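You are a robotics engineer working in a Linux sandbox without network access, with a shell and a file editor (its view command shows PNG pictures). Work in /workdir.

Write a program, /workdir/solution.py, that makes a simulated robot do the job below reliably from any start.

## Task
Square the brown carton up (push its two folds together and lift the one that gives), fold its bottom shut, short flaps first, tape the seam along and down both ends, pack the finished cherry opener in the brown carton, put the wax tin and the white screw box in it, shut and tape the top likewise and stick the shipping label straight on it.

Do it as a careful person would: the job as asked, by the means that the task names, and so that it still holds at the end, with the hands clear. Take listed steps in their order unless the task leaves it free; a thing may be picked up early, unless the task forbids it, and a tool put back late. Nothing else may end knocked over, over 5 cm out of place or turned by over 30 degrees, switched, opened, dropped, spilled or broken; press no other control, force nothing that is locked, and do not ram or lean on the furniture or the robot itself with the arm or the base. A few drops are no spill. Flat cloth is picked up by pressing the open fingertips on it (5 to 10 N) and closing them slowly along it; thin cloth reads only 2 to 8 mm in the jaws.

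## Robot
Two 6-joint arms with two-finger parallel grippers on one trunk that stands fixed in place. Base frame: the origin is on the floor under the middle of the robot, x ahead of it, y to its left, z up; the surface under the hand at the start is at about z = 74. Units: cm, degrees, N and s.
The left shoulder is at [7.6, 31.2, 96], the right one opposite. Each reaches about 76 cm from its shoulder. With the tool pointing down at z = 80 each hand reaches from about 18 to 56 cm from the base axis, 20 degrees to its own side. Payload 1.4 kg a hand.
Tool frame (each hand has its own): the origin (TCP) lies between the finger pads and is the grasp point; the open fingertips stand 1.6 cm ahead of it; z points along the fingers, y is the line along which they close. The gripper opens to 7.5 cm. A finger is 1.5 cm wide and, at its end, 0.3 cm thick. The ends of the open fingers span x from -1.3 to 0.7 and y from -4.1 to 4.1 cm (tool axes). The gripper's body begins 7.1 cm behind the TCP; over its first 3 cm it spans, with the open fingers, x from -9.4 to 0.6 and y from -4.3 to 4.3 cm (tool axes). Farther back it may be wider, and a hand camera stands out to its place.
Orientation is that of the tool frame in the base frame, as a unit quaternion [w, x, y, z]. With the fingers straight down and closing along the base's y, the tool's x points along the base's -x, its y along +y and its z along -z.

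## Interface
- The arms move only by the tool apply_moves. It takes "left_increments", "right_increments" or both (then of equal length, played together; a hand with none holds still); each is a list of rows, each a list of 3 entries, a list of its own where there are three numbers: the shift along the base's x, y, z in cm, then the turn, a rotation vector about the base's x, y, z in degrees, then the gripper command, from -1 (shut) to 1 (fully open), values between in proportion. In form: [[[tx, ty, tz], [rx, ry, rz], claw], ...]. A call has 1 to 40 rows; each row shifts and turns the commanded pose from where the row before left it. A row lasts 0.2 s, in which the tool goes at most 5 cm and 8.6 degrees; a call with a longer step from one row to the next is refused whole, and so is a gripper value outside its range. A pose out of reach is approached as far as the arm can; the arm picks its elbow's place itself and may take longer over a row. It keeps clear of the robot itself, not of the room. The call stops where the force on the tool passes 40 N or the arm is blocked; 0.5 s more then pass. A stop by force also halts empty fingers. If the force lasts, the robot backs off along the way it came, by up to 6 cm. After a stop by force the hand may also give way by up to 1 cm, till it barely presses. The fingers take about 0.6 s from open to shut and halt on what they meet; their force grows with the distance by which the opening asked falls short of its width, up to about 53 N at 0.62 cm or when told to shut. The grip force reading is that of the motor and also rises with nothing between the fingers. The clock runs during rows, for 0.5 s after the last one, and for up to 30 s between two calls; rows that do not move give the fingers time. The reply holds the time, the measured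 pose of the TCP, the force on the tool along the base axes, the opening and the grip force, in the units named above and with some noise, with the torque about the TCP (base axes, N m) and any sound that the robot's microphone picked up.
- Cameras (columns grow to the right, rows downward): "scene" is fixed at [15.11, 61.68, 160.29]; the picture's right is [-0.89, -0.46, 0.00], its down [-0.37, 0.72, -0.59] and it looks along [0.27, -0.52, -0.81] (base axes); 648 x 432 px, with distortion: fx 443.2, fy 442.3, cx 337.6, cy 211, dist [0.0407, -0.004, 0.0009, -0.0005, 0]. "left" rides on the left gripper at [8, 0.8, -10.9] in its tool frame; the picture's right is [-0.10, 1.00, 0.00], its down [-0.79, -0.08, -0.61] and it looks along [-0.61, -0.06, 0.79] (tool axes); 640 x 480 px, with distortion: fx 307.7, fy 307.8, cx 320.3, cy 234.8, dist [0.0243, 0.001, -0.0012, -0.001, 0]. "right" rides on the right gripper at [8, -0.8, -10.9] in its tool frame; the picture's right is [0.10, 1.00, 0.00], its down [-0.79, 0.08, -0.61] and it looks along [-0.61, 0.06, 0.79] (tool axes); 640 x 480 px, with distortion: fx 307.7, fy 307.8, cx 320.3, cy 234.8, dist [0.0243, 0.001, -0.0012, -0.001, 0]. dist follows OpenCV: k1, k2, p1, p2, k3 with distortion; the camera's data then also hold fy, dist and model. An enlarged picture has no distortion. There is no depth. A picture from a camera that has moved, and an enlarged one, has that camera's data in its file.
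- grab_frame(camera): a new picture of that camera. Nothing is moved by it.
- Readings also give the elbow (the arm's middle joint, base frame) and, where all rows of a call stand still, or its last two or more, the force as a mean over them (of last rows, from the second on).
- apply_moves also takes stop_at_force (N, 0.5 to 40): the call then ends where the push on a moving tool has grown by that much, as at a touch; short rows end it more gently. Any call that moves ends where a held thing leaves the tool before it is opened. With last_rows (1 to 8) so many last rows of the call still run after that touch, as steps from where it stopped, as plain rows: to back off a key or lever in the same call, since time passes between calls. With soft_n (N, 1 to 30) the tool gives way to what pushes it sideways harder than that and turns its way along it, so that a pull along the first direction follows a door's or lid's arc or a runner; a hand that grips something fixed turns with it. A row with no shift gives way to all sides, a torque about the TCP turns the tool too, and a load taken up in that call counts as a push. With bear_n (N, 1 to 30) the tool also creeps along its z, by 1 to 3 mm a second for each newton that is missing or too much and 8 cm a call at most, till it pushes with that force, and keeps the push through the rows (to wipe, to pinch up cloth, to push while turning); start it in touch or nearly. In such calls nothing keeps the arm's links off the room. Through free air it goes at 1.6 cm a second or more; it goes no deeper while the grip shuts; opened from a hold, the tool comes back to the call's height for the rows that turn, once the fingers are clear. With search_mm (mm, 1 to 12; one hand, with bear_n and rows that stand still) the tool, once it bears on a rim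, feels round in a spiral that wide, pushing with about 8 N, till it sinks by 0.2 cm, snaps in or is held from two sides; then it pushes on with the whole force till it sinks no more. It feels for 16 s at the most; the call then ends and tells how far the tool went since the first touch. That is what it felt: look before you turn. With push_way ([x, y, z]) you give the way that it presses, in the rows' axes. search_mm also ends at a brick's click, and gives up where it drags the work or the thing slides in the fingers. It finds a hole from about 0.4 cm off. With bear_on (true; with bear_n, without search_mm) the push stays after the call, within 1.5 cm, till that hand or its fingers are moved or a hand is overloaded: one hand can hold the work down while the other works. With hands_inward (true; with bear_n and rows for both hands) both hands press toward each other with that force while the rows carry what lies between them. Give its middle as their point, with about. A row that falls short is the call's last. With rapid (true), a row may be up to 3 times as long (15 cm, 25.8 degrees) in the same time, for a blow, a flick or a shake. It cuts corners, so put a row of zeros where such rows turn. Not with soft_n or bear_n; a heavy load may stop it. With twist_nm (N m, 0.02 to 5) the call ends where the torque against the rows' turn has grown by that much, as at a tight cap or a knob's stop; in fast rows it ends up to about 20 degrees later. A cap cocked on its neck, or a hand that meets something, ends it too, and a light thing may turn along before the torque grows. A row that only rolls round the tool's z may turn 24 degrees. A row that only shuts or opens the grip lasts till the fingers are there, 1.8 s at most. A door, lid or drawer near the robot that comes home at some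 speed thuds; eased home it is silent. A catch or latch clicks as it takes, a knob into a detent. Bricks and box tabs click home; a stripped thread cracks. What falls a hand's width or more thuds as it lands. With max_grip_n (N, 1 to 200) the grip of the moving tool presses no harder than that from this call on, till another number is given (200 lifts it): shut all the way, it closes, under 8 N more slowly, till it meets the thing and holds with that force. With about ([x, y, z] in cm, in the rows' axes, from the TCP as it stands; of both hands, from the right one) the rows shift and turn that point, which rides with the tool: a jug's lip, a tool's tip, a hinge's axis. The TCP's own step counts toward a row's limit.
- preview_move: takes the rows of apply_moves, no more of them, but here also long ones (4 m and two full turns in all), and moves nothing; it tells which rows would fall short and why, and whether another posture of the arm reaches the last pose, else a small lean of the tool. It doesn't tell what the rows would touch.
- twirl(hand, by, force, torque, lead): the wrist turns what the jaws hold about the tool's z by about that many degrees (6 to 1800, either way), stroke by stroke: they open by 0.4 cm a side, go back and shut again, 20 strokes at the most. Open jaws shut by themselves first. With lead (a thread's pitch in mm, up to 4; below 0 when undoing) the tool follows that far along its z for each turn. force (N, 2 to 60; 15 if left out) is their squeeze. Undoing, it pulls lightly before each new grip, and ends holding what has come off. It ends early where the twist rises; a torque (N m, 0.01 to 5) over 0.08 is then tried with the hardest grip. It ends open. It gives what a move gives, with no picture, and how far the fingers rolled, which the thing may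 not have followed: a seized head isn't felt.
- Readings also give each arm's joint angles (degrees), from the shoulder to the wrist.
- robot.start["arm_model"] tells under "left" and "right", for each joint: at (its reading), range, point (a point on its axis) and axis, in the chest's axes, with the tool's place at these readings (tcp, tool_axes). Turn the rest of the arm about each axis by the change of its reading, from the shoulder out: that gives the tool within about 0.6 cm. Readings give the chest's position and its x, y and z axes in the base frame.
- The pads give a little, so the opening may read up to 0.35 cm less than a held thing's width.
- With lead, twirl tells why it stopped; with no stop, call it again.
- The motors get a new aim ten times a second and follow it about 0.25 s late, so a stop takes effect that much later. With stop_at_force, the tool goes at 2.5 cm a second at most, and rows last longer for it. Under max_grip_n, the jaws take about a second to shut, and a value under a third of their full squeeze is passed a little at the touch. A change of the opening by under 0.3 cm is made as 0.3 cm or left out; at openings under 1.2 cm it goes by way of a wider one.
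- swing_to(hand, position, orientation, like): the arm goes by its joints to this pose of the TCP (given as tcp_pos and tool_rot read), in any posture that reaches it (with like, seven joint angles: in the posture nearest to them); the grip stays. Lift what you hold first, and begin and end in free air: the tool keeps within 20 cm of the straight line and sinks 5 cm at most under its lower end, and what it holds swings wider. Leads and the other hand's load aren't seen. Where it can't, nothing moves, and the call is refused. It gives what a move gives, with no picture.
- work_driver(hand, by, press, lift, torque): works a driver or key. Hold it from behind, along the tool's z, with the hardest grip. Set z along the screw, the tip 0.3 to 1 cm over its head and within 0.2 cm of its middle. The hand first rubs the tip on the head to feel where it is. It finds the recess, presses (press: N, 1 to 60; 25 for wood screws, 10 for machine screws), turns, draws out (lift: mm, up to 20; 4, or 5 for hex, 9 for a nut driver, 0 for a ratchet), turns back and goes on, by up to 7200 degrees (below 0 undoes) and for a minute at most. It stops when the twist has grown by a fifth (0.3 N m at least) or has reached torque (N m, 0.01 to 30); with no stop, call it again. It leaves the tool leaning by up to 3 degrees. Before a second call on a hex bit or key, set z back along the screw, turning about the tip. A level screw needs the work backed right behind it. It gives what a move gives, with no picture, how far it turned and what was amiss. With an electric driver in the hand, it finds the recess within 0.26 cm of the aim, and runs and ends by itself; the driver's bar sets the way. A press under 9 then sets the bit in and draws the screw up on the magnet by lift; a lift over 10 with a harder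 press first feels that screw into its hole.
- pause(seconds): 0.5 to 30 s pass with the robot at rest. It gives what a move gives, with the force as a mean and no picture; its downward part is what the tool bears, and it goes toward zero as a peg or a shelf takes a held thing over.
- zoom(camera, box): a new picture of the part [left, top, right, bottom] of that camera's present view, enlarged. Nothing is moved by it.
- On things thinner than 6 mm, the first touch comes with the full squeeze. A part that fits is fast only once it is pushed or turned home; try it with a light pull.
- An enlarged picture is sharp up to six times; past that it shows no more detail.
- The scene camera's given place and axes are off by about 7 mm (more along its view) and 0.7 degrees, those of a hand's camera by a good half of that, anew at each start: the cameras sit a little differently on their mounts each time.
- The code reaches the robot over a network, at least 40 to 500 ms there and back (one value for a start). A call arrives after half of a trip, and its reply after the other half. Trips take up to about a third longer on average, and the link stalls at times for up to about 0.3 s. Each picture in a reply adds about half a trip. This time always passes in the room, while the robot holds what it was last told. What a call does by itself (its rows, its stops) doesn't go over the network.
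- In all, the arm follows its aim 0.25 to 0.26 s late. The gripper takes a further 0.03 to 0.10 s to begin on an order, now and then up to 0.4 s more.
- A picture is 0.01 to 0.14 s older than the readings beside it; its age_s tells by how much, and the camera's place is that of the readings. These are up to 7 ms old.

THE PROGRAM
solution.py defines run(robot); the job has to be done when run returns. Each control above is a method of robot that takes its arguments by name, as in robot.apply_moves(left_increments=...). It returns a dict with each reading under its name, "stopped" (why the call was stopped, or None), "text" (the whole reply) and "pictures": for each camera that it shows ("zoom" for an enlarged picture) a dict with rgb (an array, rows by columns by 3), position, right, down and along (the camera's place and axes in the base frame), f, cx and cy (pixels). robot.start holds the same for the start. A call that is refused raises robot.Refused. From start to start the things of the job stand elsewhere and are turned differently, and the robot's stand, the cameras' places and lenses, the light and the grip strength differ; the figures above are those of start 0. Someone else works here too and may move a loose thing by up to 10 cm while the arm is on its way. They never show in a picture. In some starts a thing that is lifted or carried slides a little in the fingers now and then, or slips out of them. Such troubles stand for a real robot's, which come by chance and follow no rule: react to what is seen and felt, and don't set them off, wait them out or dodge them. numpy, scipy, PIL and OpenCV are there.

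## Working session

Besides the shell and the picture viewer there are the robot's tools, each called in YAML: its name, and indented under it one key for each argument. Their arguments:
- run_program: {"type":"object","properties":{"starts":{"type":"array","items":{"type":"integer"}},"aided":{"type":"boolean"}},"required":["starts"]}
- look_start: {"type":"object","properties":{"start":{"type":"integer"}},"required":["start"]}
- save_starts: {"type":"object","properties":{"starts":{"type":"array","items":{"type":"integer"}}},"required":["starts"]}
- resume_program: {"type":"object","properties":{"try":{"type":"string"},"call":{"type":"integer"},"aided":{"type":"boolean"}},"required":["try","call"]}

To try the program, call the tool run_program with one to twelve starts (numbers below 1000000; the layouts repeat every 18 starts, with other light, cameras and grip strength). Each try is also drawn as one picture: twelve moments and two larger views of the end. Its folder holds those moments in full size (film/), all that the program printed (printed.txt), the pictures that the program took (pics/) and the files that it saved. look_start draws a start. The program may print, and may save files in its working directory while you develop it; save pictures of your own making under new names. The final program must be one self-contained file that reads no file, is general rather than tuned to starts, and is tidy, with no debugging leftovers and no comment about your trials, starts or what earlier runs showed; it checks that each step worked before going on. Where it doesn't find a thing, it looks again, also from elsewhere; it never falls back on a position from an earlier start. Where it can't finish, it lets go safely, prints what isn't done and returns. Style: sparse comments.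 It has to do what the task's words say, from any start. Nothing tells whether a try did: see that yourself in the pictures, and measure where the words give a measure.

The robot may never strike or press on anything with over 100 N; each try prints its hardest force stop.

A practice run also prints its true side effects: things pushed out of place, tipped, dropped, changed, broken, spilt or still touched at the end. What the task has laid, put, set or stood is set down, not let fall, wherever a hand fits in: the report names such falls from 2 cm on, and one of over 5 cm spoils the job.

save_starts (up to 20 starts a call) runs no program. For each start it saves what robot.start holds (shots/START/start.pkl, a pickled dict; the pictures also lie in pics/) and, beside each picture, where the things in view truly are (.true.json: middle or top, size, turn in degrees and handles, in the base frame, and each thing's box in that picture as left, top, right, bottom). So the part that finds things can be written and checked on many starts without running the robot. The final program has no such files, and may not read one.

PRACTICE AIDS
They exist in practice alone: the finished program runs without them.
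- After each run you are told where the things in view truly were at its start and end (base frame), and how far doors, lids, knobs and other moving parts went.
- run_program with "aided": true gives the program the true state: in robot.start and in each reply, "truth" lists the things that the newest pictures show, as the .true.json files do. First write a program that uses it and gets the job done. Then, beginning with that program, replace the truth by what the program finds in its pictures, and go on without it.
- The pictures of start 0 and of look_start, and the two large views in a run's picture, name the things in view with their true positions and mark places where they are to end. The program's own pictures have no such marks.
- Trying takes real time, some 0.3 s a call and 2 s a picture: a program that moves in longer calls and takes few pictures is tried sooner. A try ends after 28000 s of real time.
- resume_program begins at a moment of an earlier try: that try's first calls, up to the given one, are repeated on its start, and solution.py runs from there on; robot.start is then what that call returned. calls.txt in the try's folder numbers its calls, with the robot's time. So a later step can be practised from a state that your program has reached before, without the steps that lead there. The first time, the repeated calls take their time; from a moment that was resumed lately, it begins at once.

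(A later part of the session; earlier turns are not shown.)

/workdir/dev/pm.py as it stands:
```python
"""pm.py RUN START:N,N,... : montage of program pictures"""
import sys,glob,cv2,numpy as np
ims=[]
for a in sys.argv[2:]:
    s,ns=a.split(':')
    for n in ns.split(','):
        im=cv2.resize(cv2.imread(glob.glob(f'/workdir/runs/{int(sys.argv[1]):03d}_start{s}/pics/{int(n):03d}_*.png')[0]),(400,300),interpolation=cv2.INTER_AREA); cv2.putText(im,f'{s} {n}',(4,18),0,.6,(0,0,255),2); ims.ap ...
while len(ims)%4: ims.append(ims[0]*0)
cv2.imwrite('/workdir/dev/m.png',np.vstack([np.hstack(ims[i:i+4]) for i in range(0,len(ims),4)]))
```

View /workdir/dev/va.png

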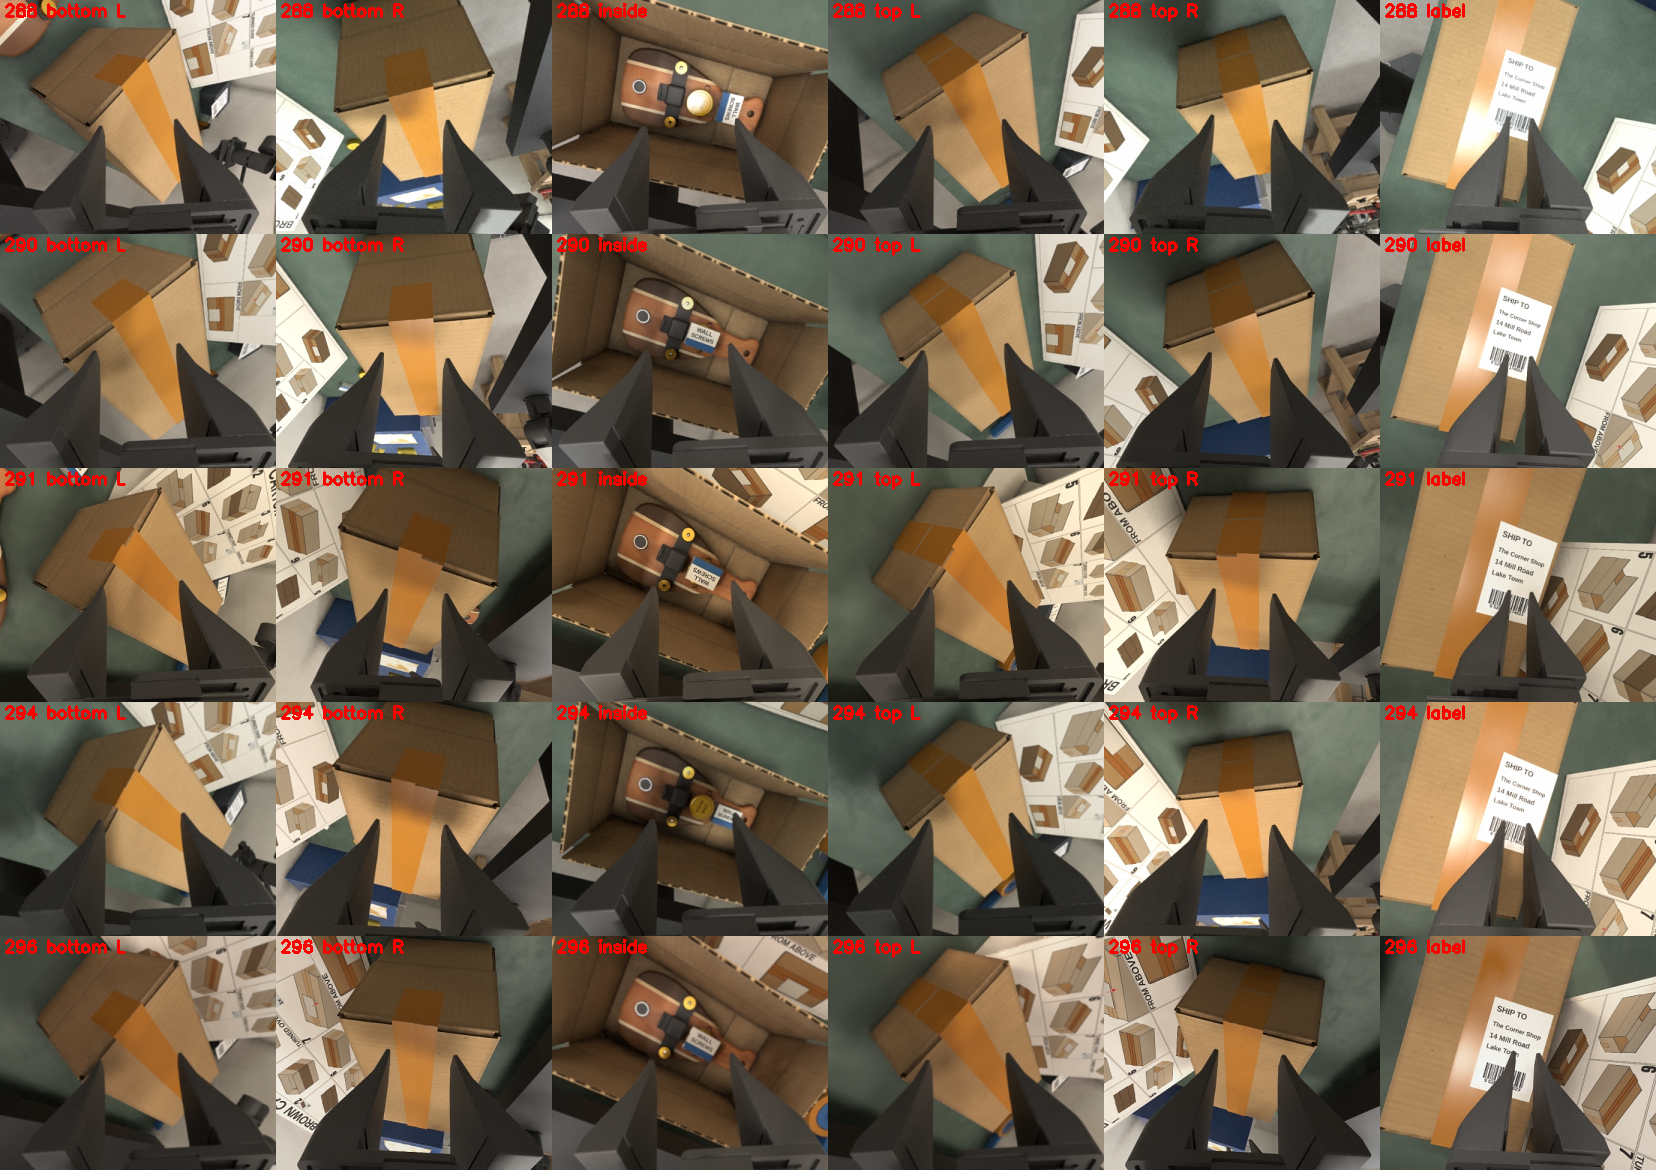

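View /workdir/dev/vb.png

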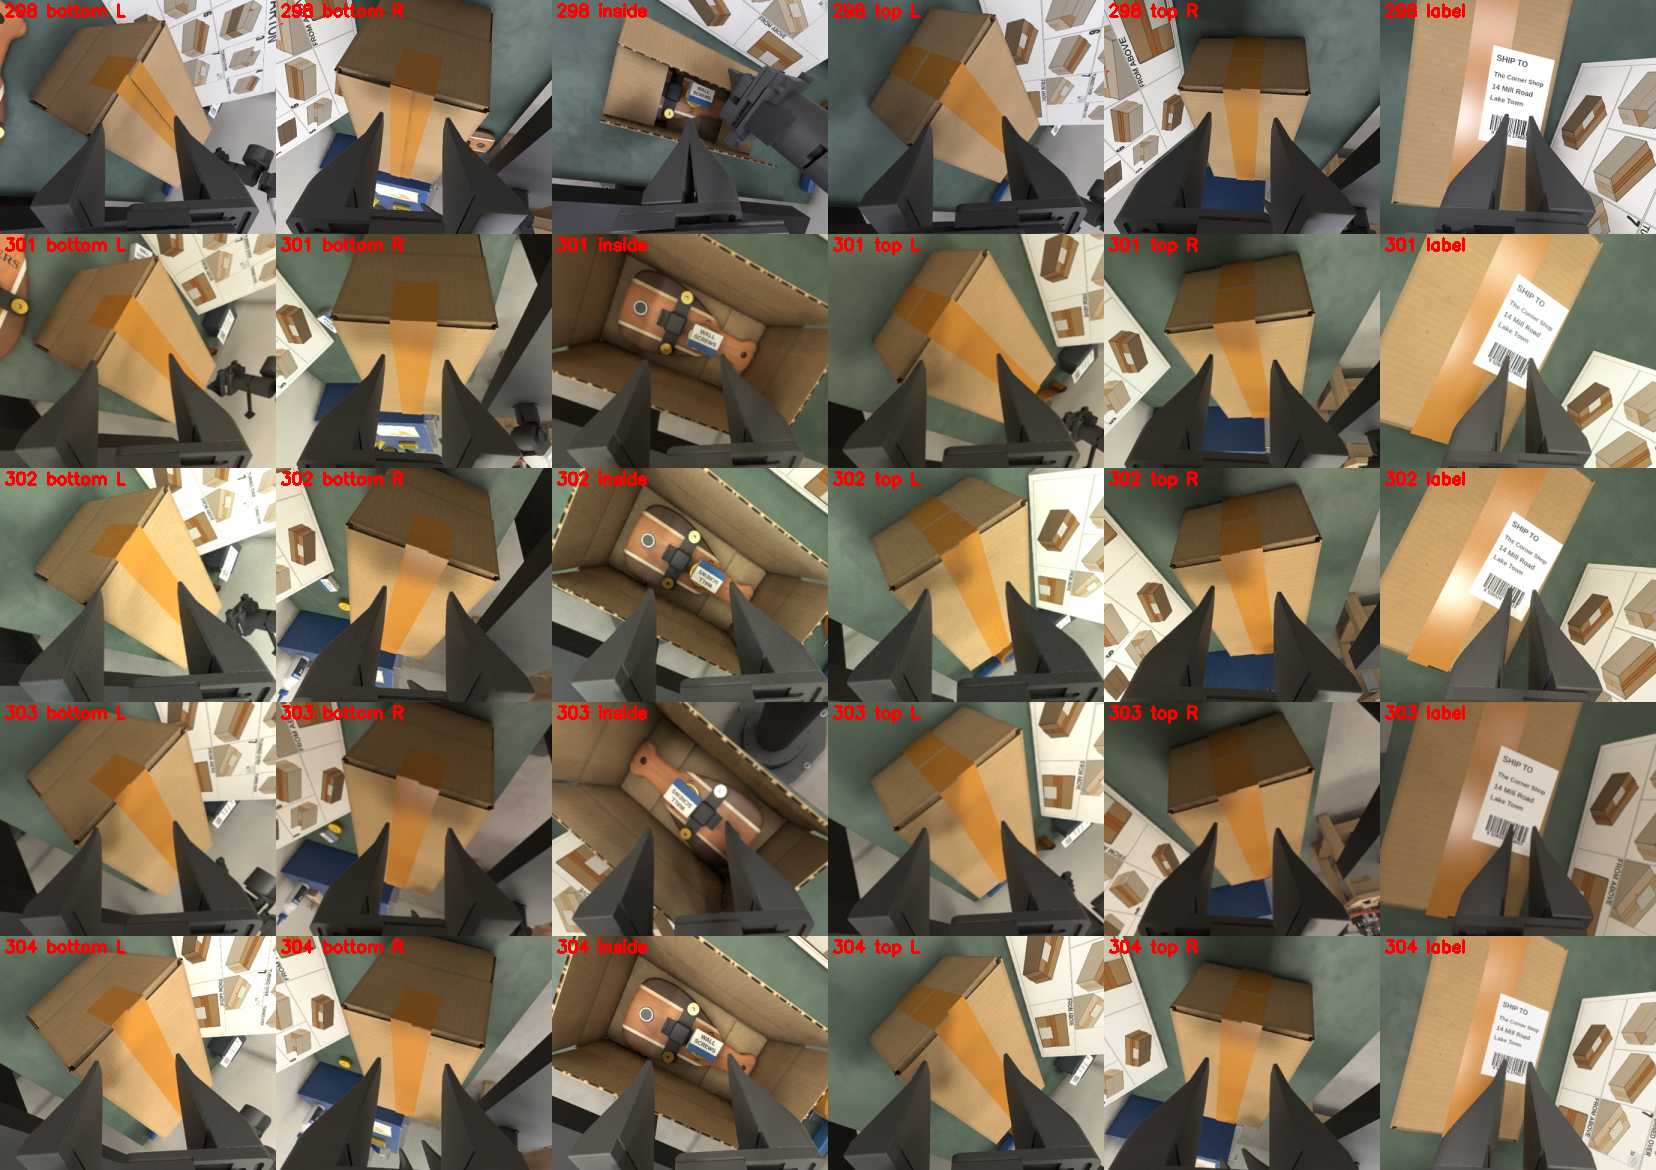

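View /workdir/dev/m.png

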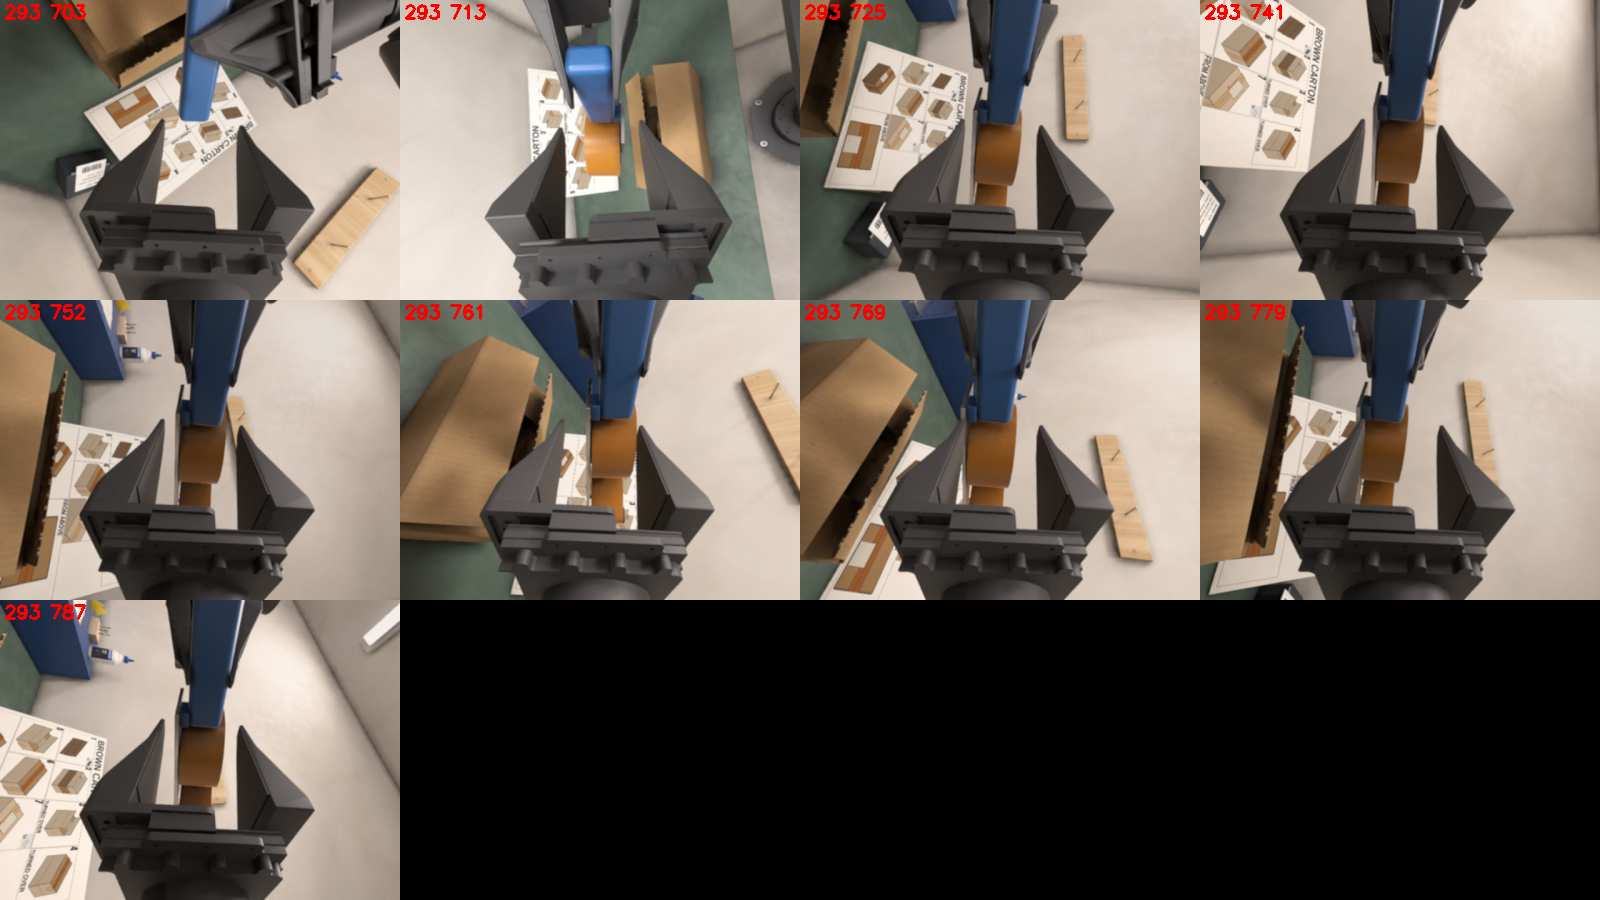

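```bash
cd /workdir; ls runs/115_start293/pics | grep png | sort -n | tr '\n' ' ' | sed 's/.png//g;s/_left/l/g;s/_right/r/g'; echo; ls runs/115_start295/pics | grep png | sort -n | tr '\n' ' ' | sed 's/.png//g;s/_left/l/g;s/_right/r/g'; echo; cat dev/pseudo.py; cat src/40_things.py; ls runs/115_start293/film runs/115_start295/film
```

```text
000l 000r 000_scene 005l 008l 010l 013l 015l 018l 020l 023l 027r 029r 032r 034r 037r 039r 042r 044r 049l 051r 055l 056r 064l 067r 070l 071r 086l 088r 090l 092r 096l 097r 104l 106r 108l 111r 115l 116r 123l 126r 128l 130r 134l 135r 160l 162r 166l 167r 198l 200r 202l 205r 207l 209r 213l 214r 218l 220r 222r 234l 244r 247r 249r 251r 278r 288l 290l 292l 294l 319l 331r 347r 349l 351r 353l 355r 357l 359r 362l 363r 368l 370r 373l 374r 379l 381r 385l 386r 390l 392r 395l 396r 401l 404r 406l 408r 411l 412r 416l 418r 420l 422l 424l 435r 437r 438l 455l 457l 459l 470r 472r 490l 492l 494l 510l 519r 521r 536l 538l 540r 543l 544r 551l 553r 555l 557r 560l 561r 581l 583r 586l 587r 607l 609r 611l 613r 615l 617r 620l 621r 625l 627r 629r 639l 651r 653r 655r 657r 674l 676l 678l 680r 682l 684r 686l 688l 690l 692l 703r 713l 725r 741r 752r 761r 769r 779r 787r 
000l 000r 000_scene 005l 007l 010l 012l 015l 017l 020l 022l 026r 029r 031r 034r 036r 039r 041r 044r 049l 051r 055l 056r 064l 066r 070l 071r 086l 088r 090l 093r 097l 098r 103l 105r 109l 110r 115l 118r 120l 122r 126l 127r 131l 134r 137l 139r 146l 148r 150l 152r 156l 157r 181l 183r 187l 188r 207l 210r 212l 214r 216l 218r 220r 231l 240r 243r 245r 247r 276r 286l 288l 290l 292l 320l 331r 349r 351l 353r 355l 357r 359l 361r 365l 366r 369l 371r 374l 375r 380l 382r 386l 387r 391l 393r 396l 397r 402l 404r 406l 408r 410l 412l 419r 421r 422l 437l 439l 441l 449r 452r 468l 471r 475l 477l 479r 482l 483r 488l 490r 492r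 508r 516l 518l 533l 535l 537r 540l 541r 546l 548r 551l 552r 559l 561r 563l 565r 568l 569r 589l 591r 594l 595r 613l 615r 617l 620r 622l 624r 627l 628r 632l 634r 636r 646l 657r 659r 661r 663r 673l 675l 677l 679l 681r 683r 685r 687r 693l 695l 697l 699l 701r 703r 705r 707r 712l 714l 716l 718l 720r 722r 724r 726r 731l 733l 736l 738l 740r 742r 744r 746r 751l 753l 755l 757l 759r 761r 763r 765r 770l 772l 774l 776l 779r 781r 783r 785r 790l 792l 794l 796l 798r 800r 802r 804r 
exec(open('/workdir/dev/lib.py').read())
DEV.offline=True
class Pseudo:
    Refused=KeyError
    def __init__(s,r,n):
        s.start=records(rundir(112,252))[0][2]; s.d=rundir(r,n)
        s.files={int(os.path.basename(f).split('_')[0]):f for f in sorted(glob.glob(s.d+'/pics/*.png'))}; del s.files[0]
def pseudo(r,n):
    R=Pseudo(r,n); j=DEV.job=Job(R); j.mount={a.name:inv(a.read_pose)@View(R.start['pictures'][a.name]).pose for a in j.arms}; j.queue=sorted(R.files)
    j.look_round(); return j
def snap(j,arm):
    n=j.queue.pop(0); f=j.robot.files[n]; assert arm.name in f,(f,arm.name); p=load(f); v=View(p,arm.cast)
    arm.raw=joints(arm.side,v.pose@inv(j.mount[arm.name]))[0]; arm.relax(); o=j.other(arm)
    v.arm,v.raw,v.opening,v.other,v.n=arm,arm.raw,arm.opening,(o.raw,o.opening),n; j.orient(v); j.views=getattr(j,'views',[])+[v]; return v
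Job.snap=snap
def travel(j,arm,way,width=None): arm.raw=arm.solve(np.reshape(way,(-1,4,4))[0])[0]-arm.offset; arm.relax()
Job.travel=travel
Job.viewpoint=lambda j,arm,*a,**k: arm.pose


# ---------------------------------------------------------------- things

TABLE, TABLE_HALF = 74.0, vec(31.5, 47.3)
TABLE_TOP = block((-90, 150), (-150, 150), (0, TABLE))


def brown(red, yellow, bright):
    return ramp(red + yellow, 0.2, 0.36) * ramp(red, 0.0, 0.08) * ramp(bright, 25, 45)


def cherry(red, yellow, bright):
    return ramp(red, 0.24, 0.32) * ramp(red - 0.7 * yellow, 0, 0.06)


def green(red, yellow, bright):
    return ramp(-red, 0.03, 0.09) * ramp(yellow - red, 0.08, 0.16) * ramp(yellow, -0.08, 0)


def blue(red, yellow, bright):
    return ramp(-red - yellow, 0.25, 0.5) * ramp(-yellow, 0.05, 0.2)


def orange(red, yellow, bright):
    return ramp(yellow, 0.38, 0.5) * ramp(red, 0.16, 0.24)


def lemon(red, yellow, bright):
    return ramp(yellow - 2 * np.abs(red), 0.05, 0.25) * ramp(yellow, 0.25, 0.45)


def lemon_or_glare(red, yellow, bright):
    return np.maximum(lemon(red, yellow, bright), ramp(bright, 205, 235) * ramp(-red, -0.12, -0.06))


def white(red, yellow, bright):
    return ramp(-np.abs(red) - np.abs(yellow), -0.24, -0.14) * ramp(bright, 105, 165)


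def white_or_blue(red, yellow, bright):
    return (1 - green(red, yellow, bright)) * ramp(-red - yellow, -0.25, -0.12) * ramp(bright + 60 * np.minimum(yellow, 0), 55, 85)


def on_table(x):
    return at(x[0], x[1], TABLE) @ rz(x[2])


BOARD, FLAT = 0.36, 2
LONG, WIDE, HIGH, FLAP = 30.0, 16.4, 12.1, 8.3
LYING = WIDE / 2 + BOARD


def carton_solids(shear=90, bottom=(0, 0, 0, 0), top=(0, 0, 0, 0)):
    """The carton about its middle, front wall toward -z, bottom toward -x. Flap angles: front, left, back, right."""
    wall, solids = at(0, (WIDE * sincos(shear)[1] - LONG) / 2, -WIDE / 2), []
    for i, (length, bend) in enumerate(((LONG, 180 - shear), (WIDE, shear)) * 2):
        half = HIGH / 2 - BOARD * (i % 2)
        solids.append(block((-HIGH / 2, HIGH / 2), (-0.1, length + 0.1), (-BOARD, 0), wall))
        for end, angles in ((-1, bottom), (1, top)):
            solids.append(block((0, end * FLAP), (0.15, length - 0.15), (-BOARD / 2, BOARD / 2),
                                wall @ at(end * half, 0, -BOARD / 2) @ ry(-end * angles[i])))
        wall = wall @ at(y=length) @ rx(bend)
    return solids


# The gun lying on its side plate: the roller stands on the origin, the handle points toward -x.
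GUN_RISE, HANDLE_Y, GUN_MIDDLE = 2.9, 3.45, vec(-14.1, 5.1, 0)
HANDLE = prism([(HANDLE_Y + y, GUN_RISE + z) for s in (1, -1) for y, z in s * vec([1.1, 0.7, -0.7, -1.1], [1.45, 1.85, 1.85, 1.45])],
               -29.4, -16.8, rz(90) @ rx(90))
ROLL, HUB, ROLLER = drum(-10.6, 5.95, 5.4, 0.5, 5.3), drum(-10.6, 5.95, 3.4, 5.3, 5.4), drum(0, 0, 1.2, 0.5, 5.3, 10)
CREST = prism([p[:2] for p in ROLL.corners[:20] if p[1] > 7.5], 0.5, 5.3)  # what the plate leaves in sight of the roll
LEADER = prism([(-6.3, 9.1), (-6.4, 9), (-1.1, -0.5), (-1, -0.4)], 0.5, 5.3)
# A dropped gun may point either way, and rest on its plate, its roller, its open side or its roll.
GUN_LAYS = [at(-23.1, HANDLE_Y, rise) @ rz(spin) @ ry(-pitch) @ rx(roll) @ at(23.1, -HANDLE_Y, -GUN_RISE)
            for roll, pitch, rise in ((0, 0, GUN_RISE), (90, 7, 1.9), (180, 0, 2.7), (270, 21, 3.3)) for spin in (0, 180)]

OPENER_SIDE = np.array([(-13.9, 3), (-13, 5.5), (-11, 6.6), (-8, 7.25), (-5, 7), (-2, 6.3), (1, 5.1), (3.5, 3.9),
                        (5.3, 2.55), (10, 2.45), (11.5, 3.3), (13, 3.1), (13.8, 2)])
OPENER = [prism(np.vstack([part, part[::-1] * (1, -1)]), 0, 1.9) for part in (OPENER_SIDE[:9], OPENER_SIDE[8:10], OPENER_SIDE[9:])]
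BRACKET = block((-6, -1), (-6.6, 6.6), (0, 4.1))
TIN_HIGH = 2.2
TIN, BOX = drum(0, 0, 2.5, 0, TIN_HIGH), block((-2.75, 2.75), (-2, 2), (0, 2))
LABEL_RISE = 7.5
LABEL = block((-5.7, 5.7), (-3.8, 3.8), (LABEL_RISE, LABEL_RISE + 0.02))

# looks: solids by colour; mark: what is searched for first, and at which height; bulk: what the arms keep off.
Kind = namedtuple("Kind", "looks mark yaws bulk")
KINDS = {
    "table": Kind({green: [block(*np.outer(TABLE_HALF, (-1, 1)), (-0.02, 0))]}, None, [0],
                  [block((-150, 60), (-90, -47.3), (-60, 150)), block((32, 60), (-90, 90), (-60, 150)),
                   block((-14, 60), (47.3, 120), (-60, 16.5)), block((12, 60), (49, 120), (0, 34))]),
    "leaflet": Kind({white: [block((0, 0.3), (-21, 21), (0, 29.7), ry(27))]}, (white, [block((0, 2.5), (-21, 21), (0, 1))], 0),
                    np.arange(-24, 25, 3), [block((0, 12), (-21, 21), (0, 29.7), ry(27))]),
    "gun": Kind({blue: [HANDLE, HUB], orange: [ROLL]}, (blue, [HANDLE, HUB], 4.8), np.arange(0, 360, 5),
                [HANDLE, block((-6, 1.2), (-1.2, 4), (0, 5.8))]
                + [block((-5, 5), (-2.7, 2.7), (0, 5.4), at(-10.6, 5.95) @ rz(angle)) for angle in (0, 60, 120)]),
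    "opener": Kind({brown: OPENER}, None, np.arange(0, 360, 6), OPENER + [BRACKET]),
    "tin": Kind({lemon: [TIN]}, None, [0], [TIN]),
    "label": Kind({white: [LABEL]}, None, np.arange(-60, 61, 6), [LABEL]),
    "box": Kind({white_or_blue: [BOX]}, (white_or_blue, [BOX], 1), np.arange(0, 180, 15), [BOX]),
}
FEEDER = block((-3.3, 8.5), (-6, 6), (0, LABEL_RISE))


def looks(name, pose):
    parts = KINDS[name].looks
    if name == "gun" and pose[2, 2] < 0.9:
        parts = {blue: [HANDLE], orange: [CREST if pose[2, 2] < -0.7 else ROLL]}
    return {colour: placed(pose, solids) for colour, solids in parts.items()}
runs/115_start293/film:
00_0s.png
01_51s.png
02_94s.png
03_162s.png
04_232s.png
05_365s.png
06_505s.png
07_739s.png
08_864s.png
09_1065s.png
10_1256s.png
11_1471s.png

runs/115_start295/film:
00_0s.png
01_57s.png
02_98s.png
03_164s.png
04_261s.png
05_367s.png
06_560s.png
07_735s.png
08_911s.png
09_1127s.png
10_1318s.png
11_1607s.png
```

```bash
cd /workdir; cat src/50_eyes.py
```

```text
# ---------------------------------------------------------------- looking

# Varied postures of the right arm that face the table; the left arm takes their mirror images.
SURVEY = np.array([(7, 2, 116, 60, 11, -50), (66, -11, 153, -4, -43, -75), (50, 32, 79, 60, -9, 6),
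                   (64, 25, 88, 78, -21, 99), (-4, -20, 152, 37, 56, 46), (0, -38, 116, 79, 31, 26)])
UNSEEN = [block((0, 100), (-60, 60), (0, 84)), block((48, 100), (-36, 31), (0, 101)), block((27, 100), (35, 90), (0, 95)),
          block((52, 100), (38, 90), (0, 108)), block((-90, 100), (-90, -42.5), (0, 200))]


class Eyes(Motion):
    """Finds things with the hand cameras."""

    def __init__(self, robot):
        super().__init__(robot)
        for arm in self.arms:
            arm.camera = inv(arm.pose) @ View(robot.start["pictures"][arm.name]).pose
            arm.cast = np.zeros(2)
        self.place = {}

    def snap(self, arm):
        time.sleep(0.25)  # pictures are older than the readings, so let the arm come to rest
        view = View(self.robot.grab_frame(camera=arm.name)["pictures"][arm.name], arm.cast)
        other = self.other(arm)
        view.arm, view.raw, view.opening, view.other = arm, arm.raw, arm.opening, (other.raw, other.opening)
        self.orient(view)
        return view

    def orient(self, view, show_load=False):
        """Place a view's camera and hide what the robot covers in it."""
        arm, other = view.arm, self.other(view.arm)
        hand = arm.tool(view.raw + arm.offset)
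        view.pose = hand @ arm.camera
        raw, opening = view.other
        centres, radii = other.balls(raw + other.offset, opening)
        covers = np.arange(BARE_ARM if show_load else len(radii))
        if show_load and other.load:
            covers = covers[norm(centres[covers] - pos(view.pose), axis=1) < norm(pos(other.pose - view.pose)) + 2]
        view.hidden = view.rim | view.paint(placed(hand, hand_solids(view.opening)) + [PLATFORM], 4)
        view.hidden |= view.paint_balls(centres[covers], radii[covers])

    def find_fingertips(self, arm, views):
        """Set the camera's colour cast by the grey gripper, and its place by the two open fingertips."""
        arm.cast += np.median([[tone[420:, 250:390].mean() for tone in view.tones()[:2]] for view in views], 0)
        light = np.log(np.sort([view.rgb.max(2) for view in views], 0)[-3:].mean(0) + 6)
        wedge = cv2.fillConvexPoly(np.zeros((31, 31)), np.array([(14, 13), (17, 13), (21, 30), (2, 30)]), 1)
        view, tips, rays = views[0], vec(0.35, [-4, 4], 1.6), []
        view.pose = arm.camera
        for tip, side in zip(view.project(tips), (1, -1)):
            near = tip + vec(*grid(np.arange(-60, 61), np.arange(-50, 51)))
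            score = sample(cv2.filter2D(light, -1, (cv2.blur(wedge, (5, 5)) - wedge)[:, ::side]), near)
            rays.append(view.ray(np.average(near, 0, ramp(score / score.max(), 0.9, 1))))
        depths = np.linalg.lstsq(vec(-rays[0], rays[1]), tips[1] - tips[0], rcond=None)[0]
        arm.camera = at(*(tips - rays * depths[:, None]).mean(0) - pos(arm.camera)) @ arm.camera

    def calibrate(self, views):
        """Find the flat carton, and with it how each arm and camera truly stands."""
        for arm in self.arms:
            self.find_fingertips(arm, [view for view in views if view.arm is arm])
        for view in views:
            self.orient(view)
        flat, cameras = carton_solids(FLAT), [arm.camera for arm in self.arms]

        def model(x):
            for arm, camera, own in zip(self.arms, cameras, x[3:].reshape(2, -1)):
                arm.offset, arm.base, arm.camera = own[:6].copy(), at(*own[6:9]), turn(own[9:]) @ camera
            for view in views:
                view.pose = view.arm.tool(view.raw + view.arm.offset) @ view.arm.camera
            return {brown: placed(on_table(x) @ at(z=LYING), flat)}

        place = search(views, brown, flat, TABLE, (5, 90), (-60, 50), np.arange(-44, 45, 4), count=1, cell=1.0)[0]
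        spread = np.r_[4, 4, 5, np.tile([2] * 6 + [0.5] * 6, 2)]
        x, match = fit(views, model, np.r_[place, np.zeros(24)], spread, (48, 36, 24, 14, 8, 5, 4))
        if match < 0.6:
            raise Trouble("the flat carton was not found")
        for view in views:
            self.orient(view)
        return x[:3]

    def viewpoint(self, arm, points, span=(22, 34), way=EZ, cone=40, skip=()):
        """A hand pose whose camera sees some points, above the fingers, from about a given direction."""
        count, draw, points = 3000, self.random, np.atleast_2d(points)
        target = points.mean(0)
        out = unit(unit(way) + unit(draw.randn(count, 3)) * sincos(cone)[0] * draw.rand(count, 1) ** 0.4)
        eyes = target + out * draw.uniform(*span, (count, 1))
        facing = rz(np.degrees(np.arctan2(out[:, 1], out[:, 0]))) @ ry(180 + np.degrees(np.arccos(out[:, 2])))
        cameras = at(*eyes.T) @ facing @ rz(draw.uniform(0, 360, count)) @ rx(-19 if len(points) == 1 else -12)
        poses = cameras @ inv(arm.camera)
        rating = self.rate(arm, poses, room=4)
        sight = target + (eyes - target)[:, None] * np.linspace(0.2, 1, 12)[:, None]
        for solid in [PLATFORM] + [s for name, solids in self.room.items() if name not in skip for s in solids]:
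            rating[distance(sight, solid).min(1) < 1.5] *= 0.3
        x, y, z = apply(inv(cameras), points).T
        framed = ((np.abs(x) < 0.95 * z) & (np.abs(y + 0.23 * z) < 0.47 * z)).mean(0)
        merit = rating + 2 * out @ unit(way) + 4 * framed - norm(arm.solve(poses)[0] - arm.q, axis=1) / 400
        if rating.max() < 0.15:
            raise Trouble(f"the {arm.name} camera cannot be brought there")
        return poses[np.argmax(merit - 9 * (rating < 0.15))]

    def look(self, arm, target, *where, **how):
        self.travel(arm, self.viewpoint(arm, target, *where, **how))
        arm.idle = not arm.load
        return self.snap(arm)

    def note(self, name, pose):
        self.place[name] = pose
        self.room[name] = placed(pose, KINDS[name].bulk)

    def middle(self, name):
        return apply(self.place.get(name, self.place["table"]), corners(KINDS[name].bulk).mean(0))

    def against_table(self, view):
        """A view without the walls, the floor and the leaflet, which are all pale."""
        view, top = copy(view), looks("table", self.place["table"])[green]
        view.hidden = view.hidden | ~view.paint(top) | view.paint(self.room.get("leaflet", []))
        return view

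    def locate(self, name, views, middle, reach, least=0.5):
        """Note where a thing lies within a region of the table; False if the views do not show it there."""
        kind, known, lost = KINDS[name], self.place.get(name), name in self.place and name not in self.room
        colour, solids = next(iter(kind.looks.items()))
        colour, solids, height = kind.mark or (colour, solids, corners(solids)[:, 2].max())
        lays, under = rz([0, 60, 120] if name == "box" else [0]), [name, "top", "table", "feeder", "unseen"]
        spreads = [(2, 2, 0, 0, 0, 10 if len(kind.yaws) > 1 else 0.5)]
        if name == "gun" and known is not None and (lost or known[2, 2] < 0.9999):  # it fell, perhaps across something
            solids, lays, under, spreads = [HANDLE], GUN_LAYS, [name, "top", "opener", "tin"], spreads + [(2, 2, 3, 8, 8, 10)]
        taken = [solid for other, parts in self.room.items() if other not in under for solid in parts]
        plain = [self.against_table(view) for view in views] if name in ("label", "box") else views
        places = search(plain, colour, solids, TABLE + height, *vec(middle[:2] - reach, middle[:2] + reach), kind.yaws, taken)
        guesses, best = [on_table(place) @ lay for place in places for lay in lays], 0
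        if name in self.room:
            guesses = [known] + [guess for guess in guesses if name != "gun" or norm(rotvec(guess @ inv(known))) < 70]
        for doubt, spread in zip((0, 0.04), spreads):
            for guess in guesses:
                centre = apply(guess, corners(kind.bulk).mean(0))

                def pose(x):
                    return at(*centre + x[:3]) @ turn(x[3:]) @ at(*-centre) @ guess

                x, match = fit(views, lambda x: looks(name, pose(x)), np.zeros(6), spread, (18, 12, 8, 5, 4))
                in_sight = np.any([view.sees(apply(pose(x), corners(kind.bulk))) for view in views], 0).mean()
                match = match * (ramp(in_sight, 0.2, 0.55) if lost else 1) - doubt
                merit = match + 0.3 * in_sight + 0.07 * (guess is known)
                if match > least and merit > best + 0.03:
                    best = merit
                    self.note(name, pose(x))
        return best > 0

    def find(self, name, arm, most=8):
        """Look at a thing's last place, then ever farther round."""
        last, views = self.middle(name), []
        spots = pos(self.place["table"]) + vec(*grid([-14, 16], [-34, 0, 34]), 2)
        for k, target in enumerate([last, last, *sorted(spots, key=lambda p: norm(p - last))][:most]):
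            eye = arm if abs(target[1]) < 15 else self.arms[int(target[1] < 0)]
            with suppress(Trouble):
                views.append(self.look(eye, target, (22, 34) if k == 0 else (32, 48), EZ - 0.2 * k % 0.6 * EX, 50, (name, "feeder")))
                if (k or name in self.room) and self.locate(name, views[-2:], target, 30):
                    return self.place[name]
        raise Trouble(f"the {name} was not found")

    def find_table(self, views):
        """Things cover most of the table, so start from how far its colour extends."""
        points = vec(*np.meshgrid(np.arange(5, 100, 0.5), np.arange(-70, 70, 0.5)), TABLE)
        share, count = shown(views, green, points)
        (_, right), (far, left) = np.percentile(points[share * count > 1.5, :2], (0.5, 99.5), axis=0)
        place, match = fit(views, lambda x: {green: placed(on_table(x), KINDS["table"].looks[green])},
                           (far - TABLE_HALF[0], (left + right) / 2, 0), (4, 2, 2), (30, 18, 12, 8, 5))
        if match < 0.15:
            raise Trouble("the table's edges were not found")
        self.note("table", on_table(place))

    def survey(self):
        self.room, views = {"unseen": UNSEEN, "top": [TABLE_TOP]}, []
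        for arm in self.arms:
            self.rest(arm)
        for arm in self.arms:
            for q in SURVEY * vec(-arm.side, 1, 1, 1, -arm.side, -arm.side):
                self.travel(arm, arm.tool(q))
                views.append(self.snap(arm))
            for x in (36, 64):
                views.append(self.look(arm, vec(x, 35 * arm.side - 4, TABLE), (36, 50), cone=50, skip=("unseen",)))
            self.rest(arm)
        carton = self.calibrate(views)
        self.room["carton"] = placed(on_table(carton) @ at(z=LYING), carton_solids(FLAT))
        self.find_table(views)
        found = {name: self.locate(name, views, pos(self.place["table"]), TABLE_HALF + 1, 0.45) for name in list(KINDS)[1:]}
        if found["leaflet"]:
            del self.room["unseen"]
        for name in found:
            if not found[name]:
                self.find(name, self.left)
        self.room.pop("unseen", None)
        self.room["feeder"] = placed(self.place["label"], [FEEDER])
        return carton
```

```bash
cd /workdir; dev/py dev/pm.py 115 293:278,725,787,639,651,653,655,657,674,692,703,713; cp dev/m.png dev/v1.png; dev/py dev/pm.py 115 295:646,657,659,661,663,673,675,677,679,681,693,695; cp dev/m.png dev/v2.png; cat src/20_arms.py | sed -n '/^class Motion/,$p'
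```

```text
class Motion:
    """Moves the arms round whatever self.room holds."""

    def __init__(self, robot):
        self.robot = robot
        self.arms = self.left, self.right = Arm("left", robot.start), Arm("right", robot.start)
        self.room = {}
        self.heard = ""
        self.failures = 0
        self.random = np.random.RandomState(0)

    @property
    def daring(self):
        """How far a plan may cut into the margins of the arms' models."""
        return 0.2 + 0.05 * self.failures

    def other(self, arm):
        return self.right if arm is self.left else self.left

    def take(self, reply, may_droop=False):
        """Read a reply; raise if the call ended early."""
        short = re.findall(r"(left|right) hand out of reach", reply["text"])
        self.heard += " " + str(reply.get("heard", ""))
        aims = {arm: arm.sent for arm in self.arms}
        for arm in self.arms:
            if reply["stopped"] or arm.name in short:
                arm.sent = None
            arm.read(reply)
        if may_droop and any(arm.only_droops(aim, reply["stopped"] or "") for arm, aim in aims.items()):
            for arm, aim in aims.items():
                self.anchor(arm, aim)
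        elif reply["stopped"] or short:
            for arm in self.arms:
                arm.relax()
            why = reply["stopped"] or "a pose was out of reach"
            raise (Slipped if "left the tool" in why else Trouble)(why)

    def pause(self, seconds):
        self.take(self.robot.pause(seconds=seconds))

    def anchor(self, arm, aim):
        """Set the commanded pose anew, since a stop leaves it only roughly known."""
        with suppress(self.robot.Refused):
            reply = self.robot.swing_to(hand=arm.name, position=pos(aim).tolist(),
                                        orientation=np.roll(Rotation.from_matrix(aim[:3, :3]).as_quat(), 1).tolist())
            arm.sent = aim
            self.take(reply)

    def send(self, commands, lead=4.9, batch=35, **options):
        """Play each arm's commanded poses together, in rows no longer than the robot takes."""
        paths = {arm: np.concatenate([[arm.sent], poses]) for arm, poses in commands.items()}
        parts = np.max([np.maximum(norm(np.diff(pos(P), axis=0), axis=1) / 4.9, norm(rotvec(P[1:] @ inv(P[:-1])), axis=1) / 8.5)
                        for P in paths.values()], 0)
        parts = np.r_[parts[0] * max(4.9 / lead, 1), parts[1:]].astype(int) + 1
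        paths = {arm: np.concatenate([P[:1]] + [between(A, B, np.arange(1, n + 1) / n) for A, B, n in zip(P, P[1:], parts)])
                 for arm, P in paths.items()}
        laden = any(arm.load and arm.load.weight > 2 for arm in paths)
        for first in range(0, parts.sum(), batch):
            rows, asked = {}, {}
            for arm, P in paths.items():
                P = P[first:first + batch + 1]
                P = asked[arm] = np.array([*[arm.sent] * bool(first), *P, *arm.closing(P[-1])]) if laden else P
                steps = zip(np.diff(pos(P), axis=0).tolist(), rotvec(P[1:] @ inv(P[:-1])).tolist())
                rows[arm.name + "_increments"] = [[*step, float(2 * arm.width / OPEN - 1)] for step in steps]
            reply = self.robot.apply_moves(**rows, **options)
            played = max(map(int, re.findall(r"hand out of reach.*?row (\d+)", reply["text"])), default=-1)
            for arm, P in asked.items():
                arm.sent = P[played]
            self.take(reply, laden)

    def move(self, *ways, step=2.0, spin=6.0, **options):
        """Follow straight ways with one hand, or with both in step."""
        count = max(len(w[1]) for w in ways)
        stations = np.arange(count + 1)
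        paths = [(arm, np.concatenate([[arm.goal], P])[np.minimum(stations, len(P))],
                  np.vstack([arm.push, F])[np.minimum(stations, len(P))], point) for arm, P, F, point in ways]
        parts = np.max([np.max([norm(np.diff(apply(P, point), axis=0), axis=1) / step, norm(np.diff(F, axis=0), axis=1) / (3 * step),
                                norm(rotvec(P[1:] @ inv(P[:-1])), axis=1) / spin], 0) for _, P, F, point in paths], 0).astype(int) + 1
        shares = [np.arange(1, n + 1) / n for n in parts]
        commands = {}
        for arm, P, F, point in paths:
            q, margin = arm.solve(np.concatenate([between(A, B, s) for A, B, s in zip(P, P[1:], shares)]))
            if margin.min() < -6:
                raise Trouble(f"the {arm.name} hand cannot reach its way")
            arm.point = point
            commands[arm] = arm.command(q, np.vstack([a + np.outer(s, b - a) for a, b, s in zip(F, F[1:], shares)]))
        for arm, P, F, _ in paths:
            arm.goal, arm.push = P[-1], F[-1]
        if any(arm.push.any() for arm in commands):
            commands = {arm: np.array([*P, P[-1], arm.eased(arm.solve(arm.goal)[0])]) for arm, P in commands.items()}
        self.send(commands, 1.5 * step, **options)

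    def shift(self, arm, by, **options):
        self.move(arm.way(at(*by) @ arm.goal), **options)

    def settle(self, *arms, within=0.25):
        """Trim away what friction leaves between the hands and their goals."""
        for _ in range(3):
            misses = {arm: norm(apply(arm.pose - arm.goal, arm.point)) for arm in arms}
            late = [arm for arm in arms if misses[arm] > within]
            if not late:
                return
            for arm in late:
                if misses[arm] > 1 and norm(arm.felt() - arm.push) > 11:
                    raise Trouble(f"the {arm.name} hand meets something")
                arm.trim = arm.trim + 0.7 * np.clip(arm.solve(arm.goal)[0] - arm.q, -1.5, 1.5)
            self.move(*[arm.way(arm.goal, arm.push) for arm in late])

    def grip(self, arm, width, force=None):
        arm.width = width
        self.move(arm.way(arm.goal, arm.push), **({"max_grip_n": force} if force else {}))

    def clearance(self, arm, q, skip=(), width=None, touch=()):
        """The least gap between the arm at q and all else; its fingertips and load may touch the things named."""
        centres, radii = arm.balls(q, arm.opening if width is None and arm.load else width)
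        wrist = centres[..., FOREARM_END, 1::-1] - (30 * arm.side, 6)  # the arm whirls round if this nears the shoulder's axis
        gaps = [(norm(centres[..., :2], axis=-1) - radii - MAST_RADIUS).min(-1), (wrist * vec(*sincos(q[..., 0]))).sum(-1) - 3,
                (distance(centres, PLATFORM) - radii)[..., UPPER_ARM:].min(-1), distance(centres[..., CAMERA_BALL, :], PLATFORM) - 3.8,
                ball_gap(centres[..., FOREARM_END:, :], radii[FOREARM_END:], centres[..., :UPPER_ARM, :], radii[:UPPER_ARM])]
        other = self.other(arm)
        if "arms" not in skip:
            gaps.append(ball_gap(centres, radii, *other.balls(other.q, other.opening)))
        spared = np.where((radii < 1) | (np.arange(len(radii)) >= BARE_ARM), -99, radii)
        gaps += [(distance(centres, solid) - (spared if name in touch else radii)).min(-1)
                 for name, solids in self.room.items() if name not in skip for solid in solids]
        return np.min(gaps, 0)

    def rate(self, arm, poses, room=2.5, push=0 * EZ, point=TIP, **how):
        """How comfortably the arm stands at each pose: 1 at best, below 0 where it cannot."""
        q, margin = arm.solve(poses, push, point)
        rating = np.asarray(np.minimum(margin / 12, np.minimum(MOST_SAG - arm.sag(q), 1)))
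        near = rating > -0.3 - self.daring
        rating[near] = np.minimum(rating[near], self.clearance(arm, q[near], **how) / room)
        return rating

    def best(self, arm, ways, cost=0, **how):
        """The best of several ways, each a stack of poses: its rating and its number."""
        rating = self.rate(arm, ways, **how).reshape(len(ways), -1).min(1)
        k = np.argmax(merit_of(rating) - cost - (rating < -self.daring))
        return rating[k], k

    def choose(self, arm, ways, cost=0, **how):
        rating, k = self.best(arm, ways, cost, **how)
        if rating < -self.daring:
            raise NoRoom(f"the {arm.name} hand has no room to work")
        return k

    def route(self, arm, goal, room=2.7):
        """Joint angles to pass on the way to a goal, found by growing a tree from each end."""
        width = arm.opening if arm.load else max(arm.width, arm.opening)
        ends = np.array([arm.solve(arm.goal)[0], goal])
        tight = self.clearance(arm, ends, width=width) - 0.3
        pace = vec(1, 1, 1, 0.7, 0.6, 0.5)

        def free(a, b):
            """For stacks of joint-space lines, the share of each that is free."""
            count = int(norm((b - a) * pace, axis=-1).max() / 3.5) + 2
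            q = a[:, None] + (b - a)[:, None] * np.linspace(0, 1, count + 1)[1:, None]
            need = np.minimum((tight + 0.06 * norm((q[..., None, :] - ends) * pace, axis=-1)).min(-1), room)
            return np.cumprod(self.clearance(arm, q, width=width) >= need, 1).mean(1)

        if free(ends[:1], ends[1:])[0] == 1:
            return ends
        trees = [[[ends[0]]], [[ends[1]]]]
        for attempt in range(30):
            grown, facing = trees[attempt % 2], trees[1 - attempt % 2]
            aims = ends[0] + np.outer(self.random.rand(30), ends[1] - ends[0])
            aims[:8] = grown[0][0]
            aims[:16] = arm.solve(at(*(7 * self.random.randn(16, 3) + 8 * EZ).T) @ arm.tool(aims[:16]))[0]
            aims[16:] += self.random.randn(14, 6) * (14 + attempt) / pace
            aims, room = np.clip(aims, JOINT_LOW + vec(8, 8, 25, 8, 8, 8), JOINT_HIGH - 8), 0.95 * room

            def nearest(tree, targets):
                tips = np.array([path[-1] for path in tree])
                k = norm((tips - targets[:, None]) * pace, axis=2).argmin(1)
                return [tree[i] for i in k], tips[k]

            stems, tips = nearest(grown, aims)
            shares = free(tips, aims)
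            tips = tips + (aims - tips) * shares[:, None]
            new = [stem + [tip] for stem, tip in zip(stems, tips)]
            grown += [path for path, share in zip(new, shares) if share > 0]
            rests, meets = nearest(facing, tips)
            paths = [np.array(a + b[::-1]) for a, b, share in zip(new, rests, free(tips, meets)) if share == 1]
            if paths:
                path = min(paths, key=lambda p: norm(np.diff(p, axis=0) * pace, axis=1).sum())
                return path[::-1] if attempt % 2 else path
        raise Trouble(f"the {arm.name} arm finds no free way")

    def travel(self, arm, way, width=None):
        """Go through free air to a pose, or to the start of a way; the other arm makes room for all of it if it is idle."""
        way = np.reshape(way, (-1, 4, 4))
        goals, margins = arm.solve(way)
        if margins[0] < -3:
            raise Trouble(f"the {arm.name} hand cannot reach its goal")
        other = self.other(arm)
        if ball_gap(*arm.balls(goals, width), *other.balls(other.q)).min() < 3 and other.idle:
            self.rest(other)
        arm.width, arm.idle = arm.width if width is None else width, False
        path = self.route(arm, goals[0])
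        q = np.vstack([np.linspace(a, b, 60) for a, b in zip(path, path[1:])])
        P = arm.tool(q)
        rows = np.maximum(norm(np.diff(pos(P), axis=0), axis=1) / 4.5, norm(rotvec(P[1:] @ inv(P[:-1])), axis=1) / 7.8)
        rows = np.r_[0, np.cumsum(np.maximum(rows, np.abs(np.diff(q, axis=0)).max(1) / 9))]
        marks = np.r_[np.linspace(0, max(rows[-1] - 0.4, 0), int(rows[-1]) + 2)[1:], rows[-1]]
        q = vec(*[np.interp(marks, rows, angles) for angles in q.T])
        arm.goal, arm.push, arm.point, arm.trim = way[0], np.zeros(3), TIP, np.zeros(6)
        self.send({arm: arm.command(q, np.zeros(3))})

    def rest(self, arm):
        """Draw the arm up and aside."""
        self.travel(arm, arm.tool(vec(5 + 5 * arm.side, -25, 95, 55, 0, 0)))
```

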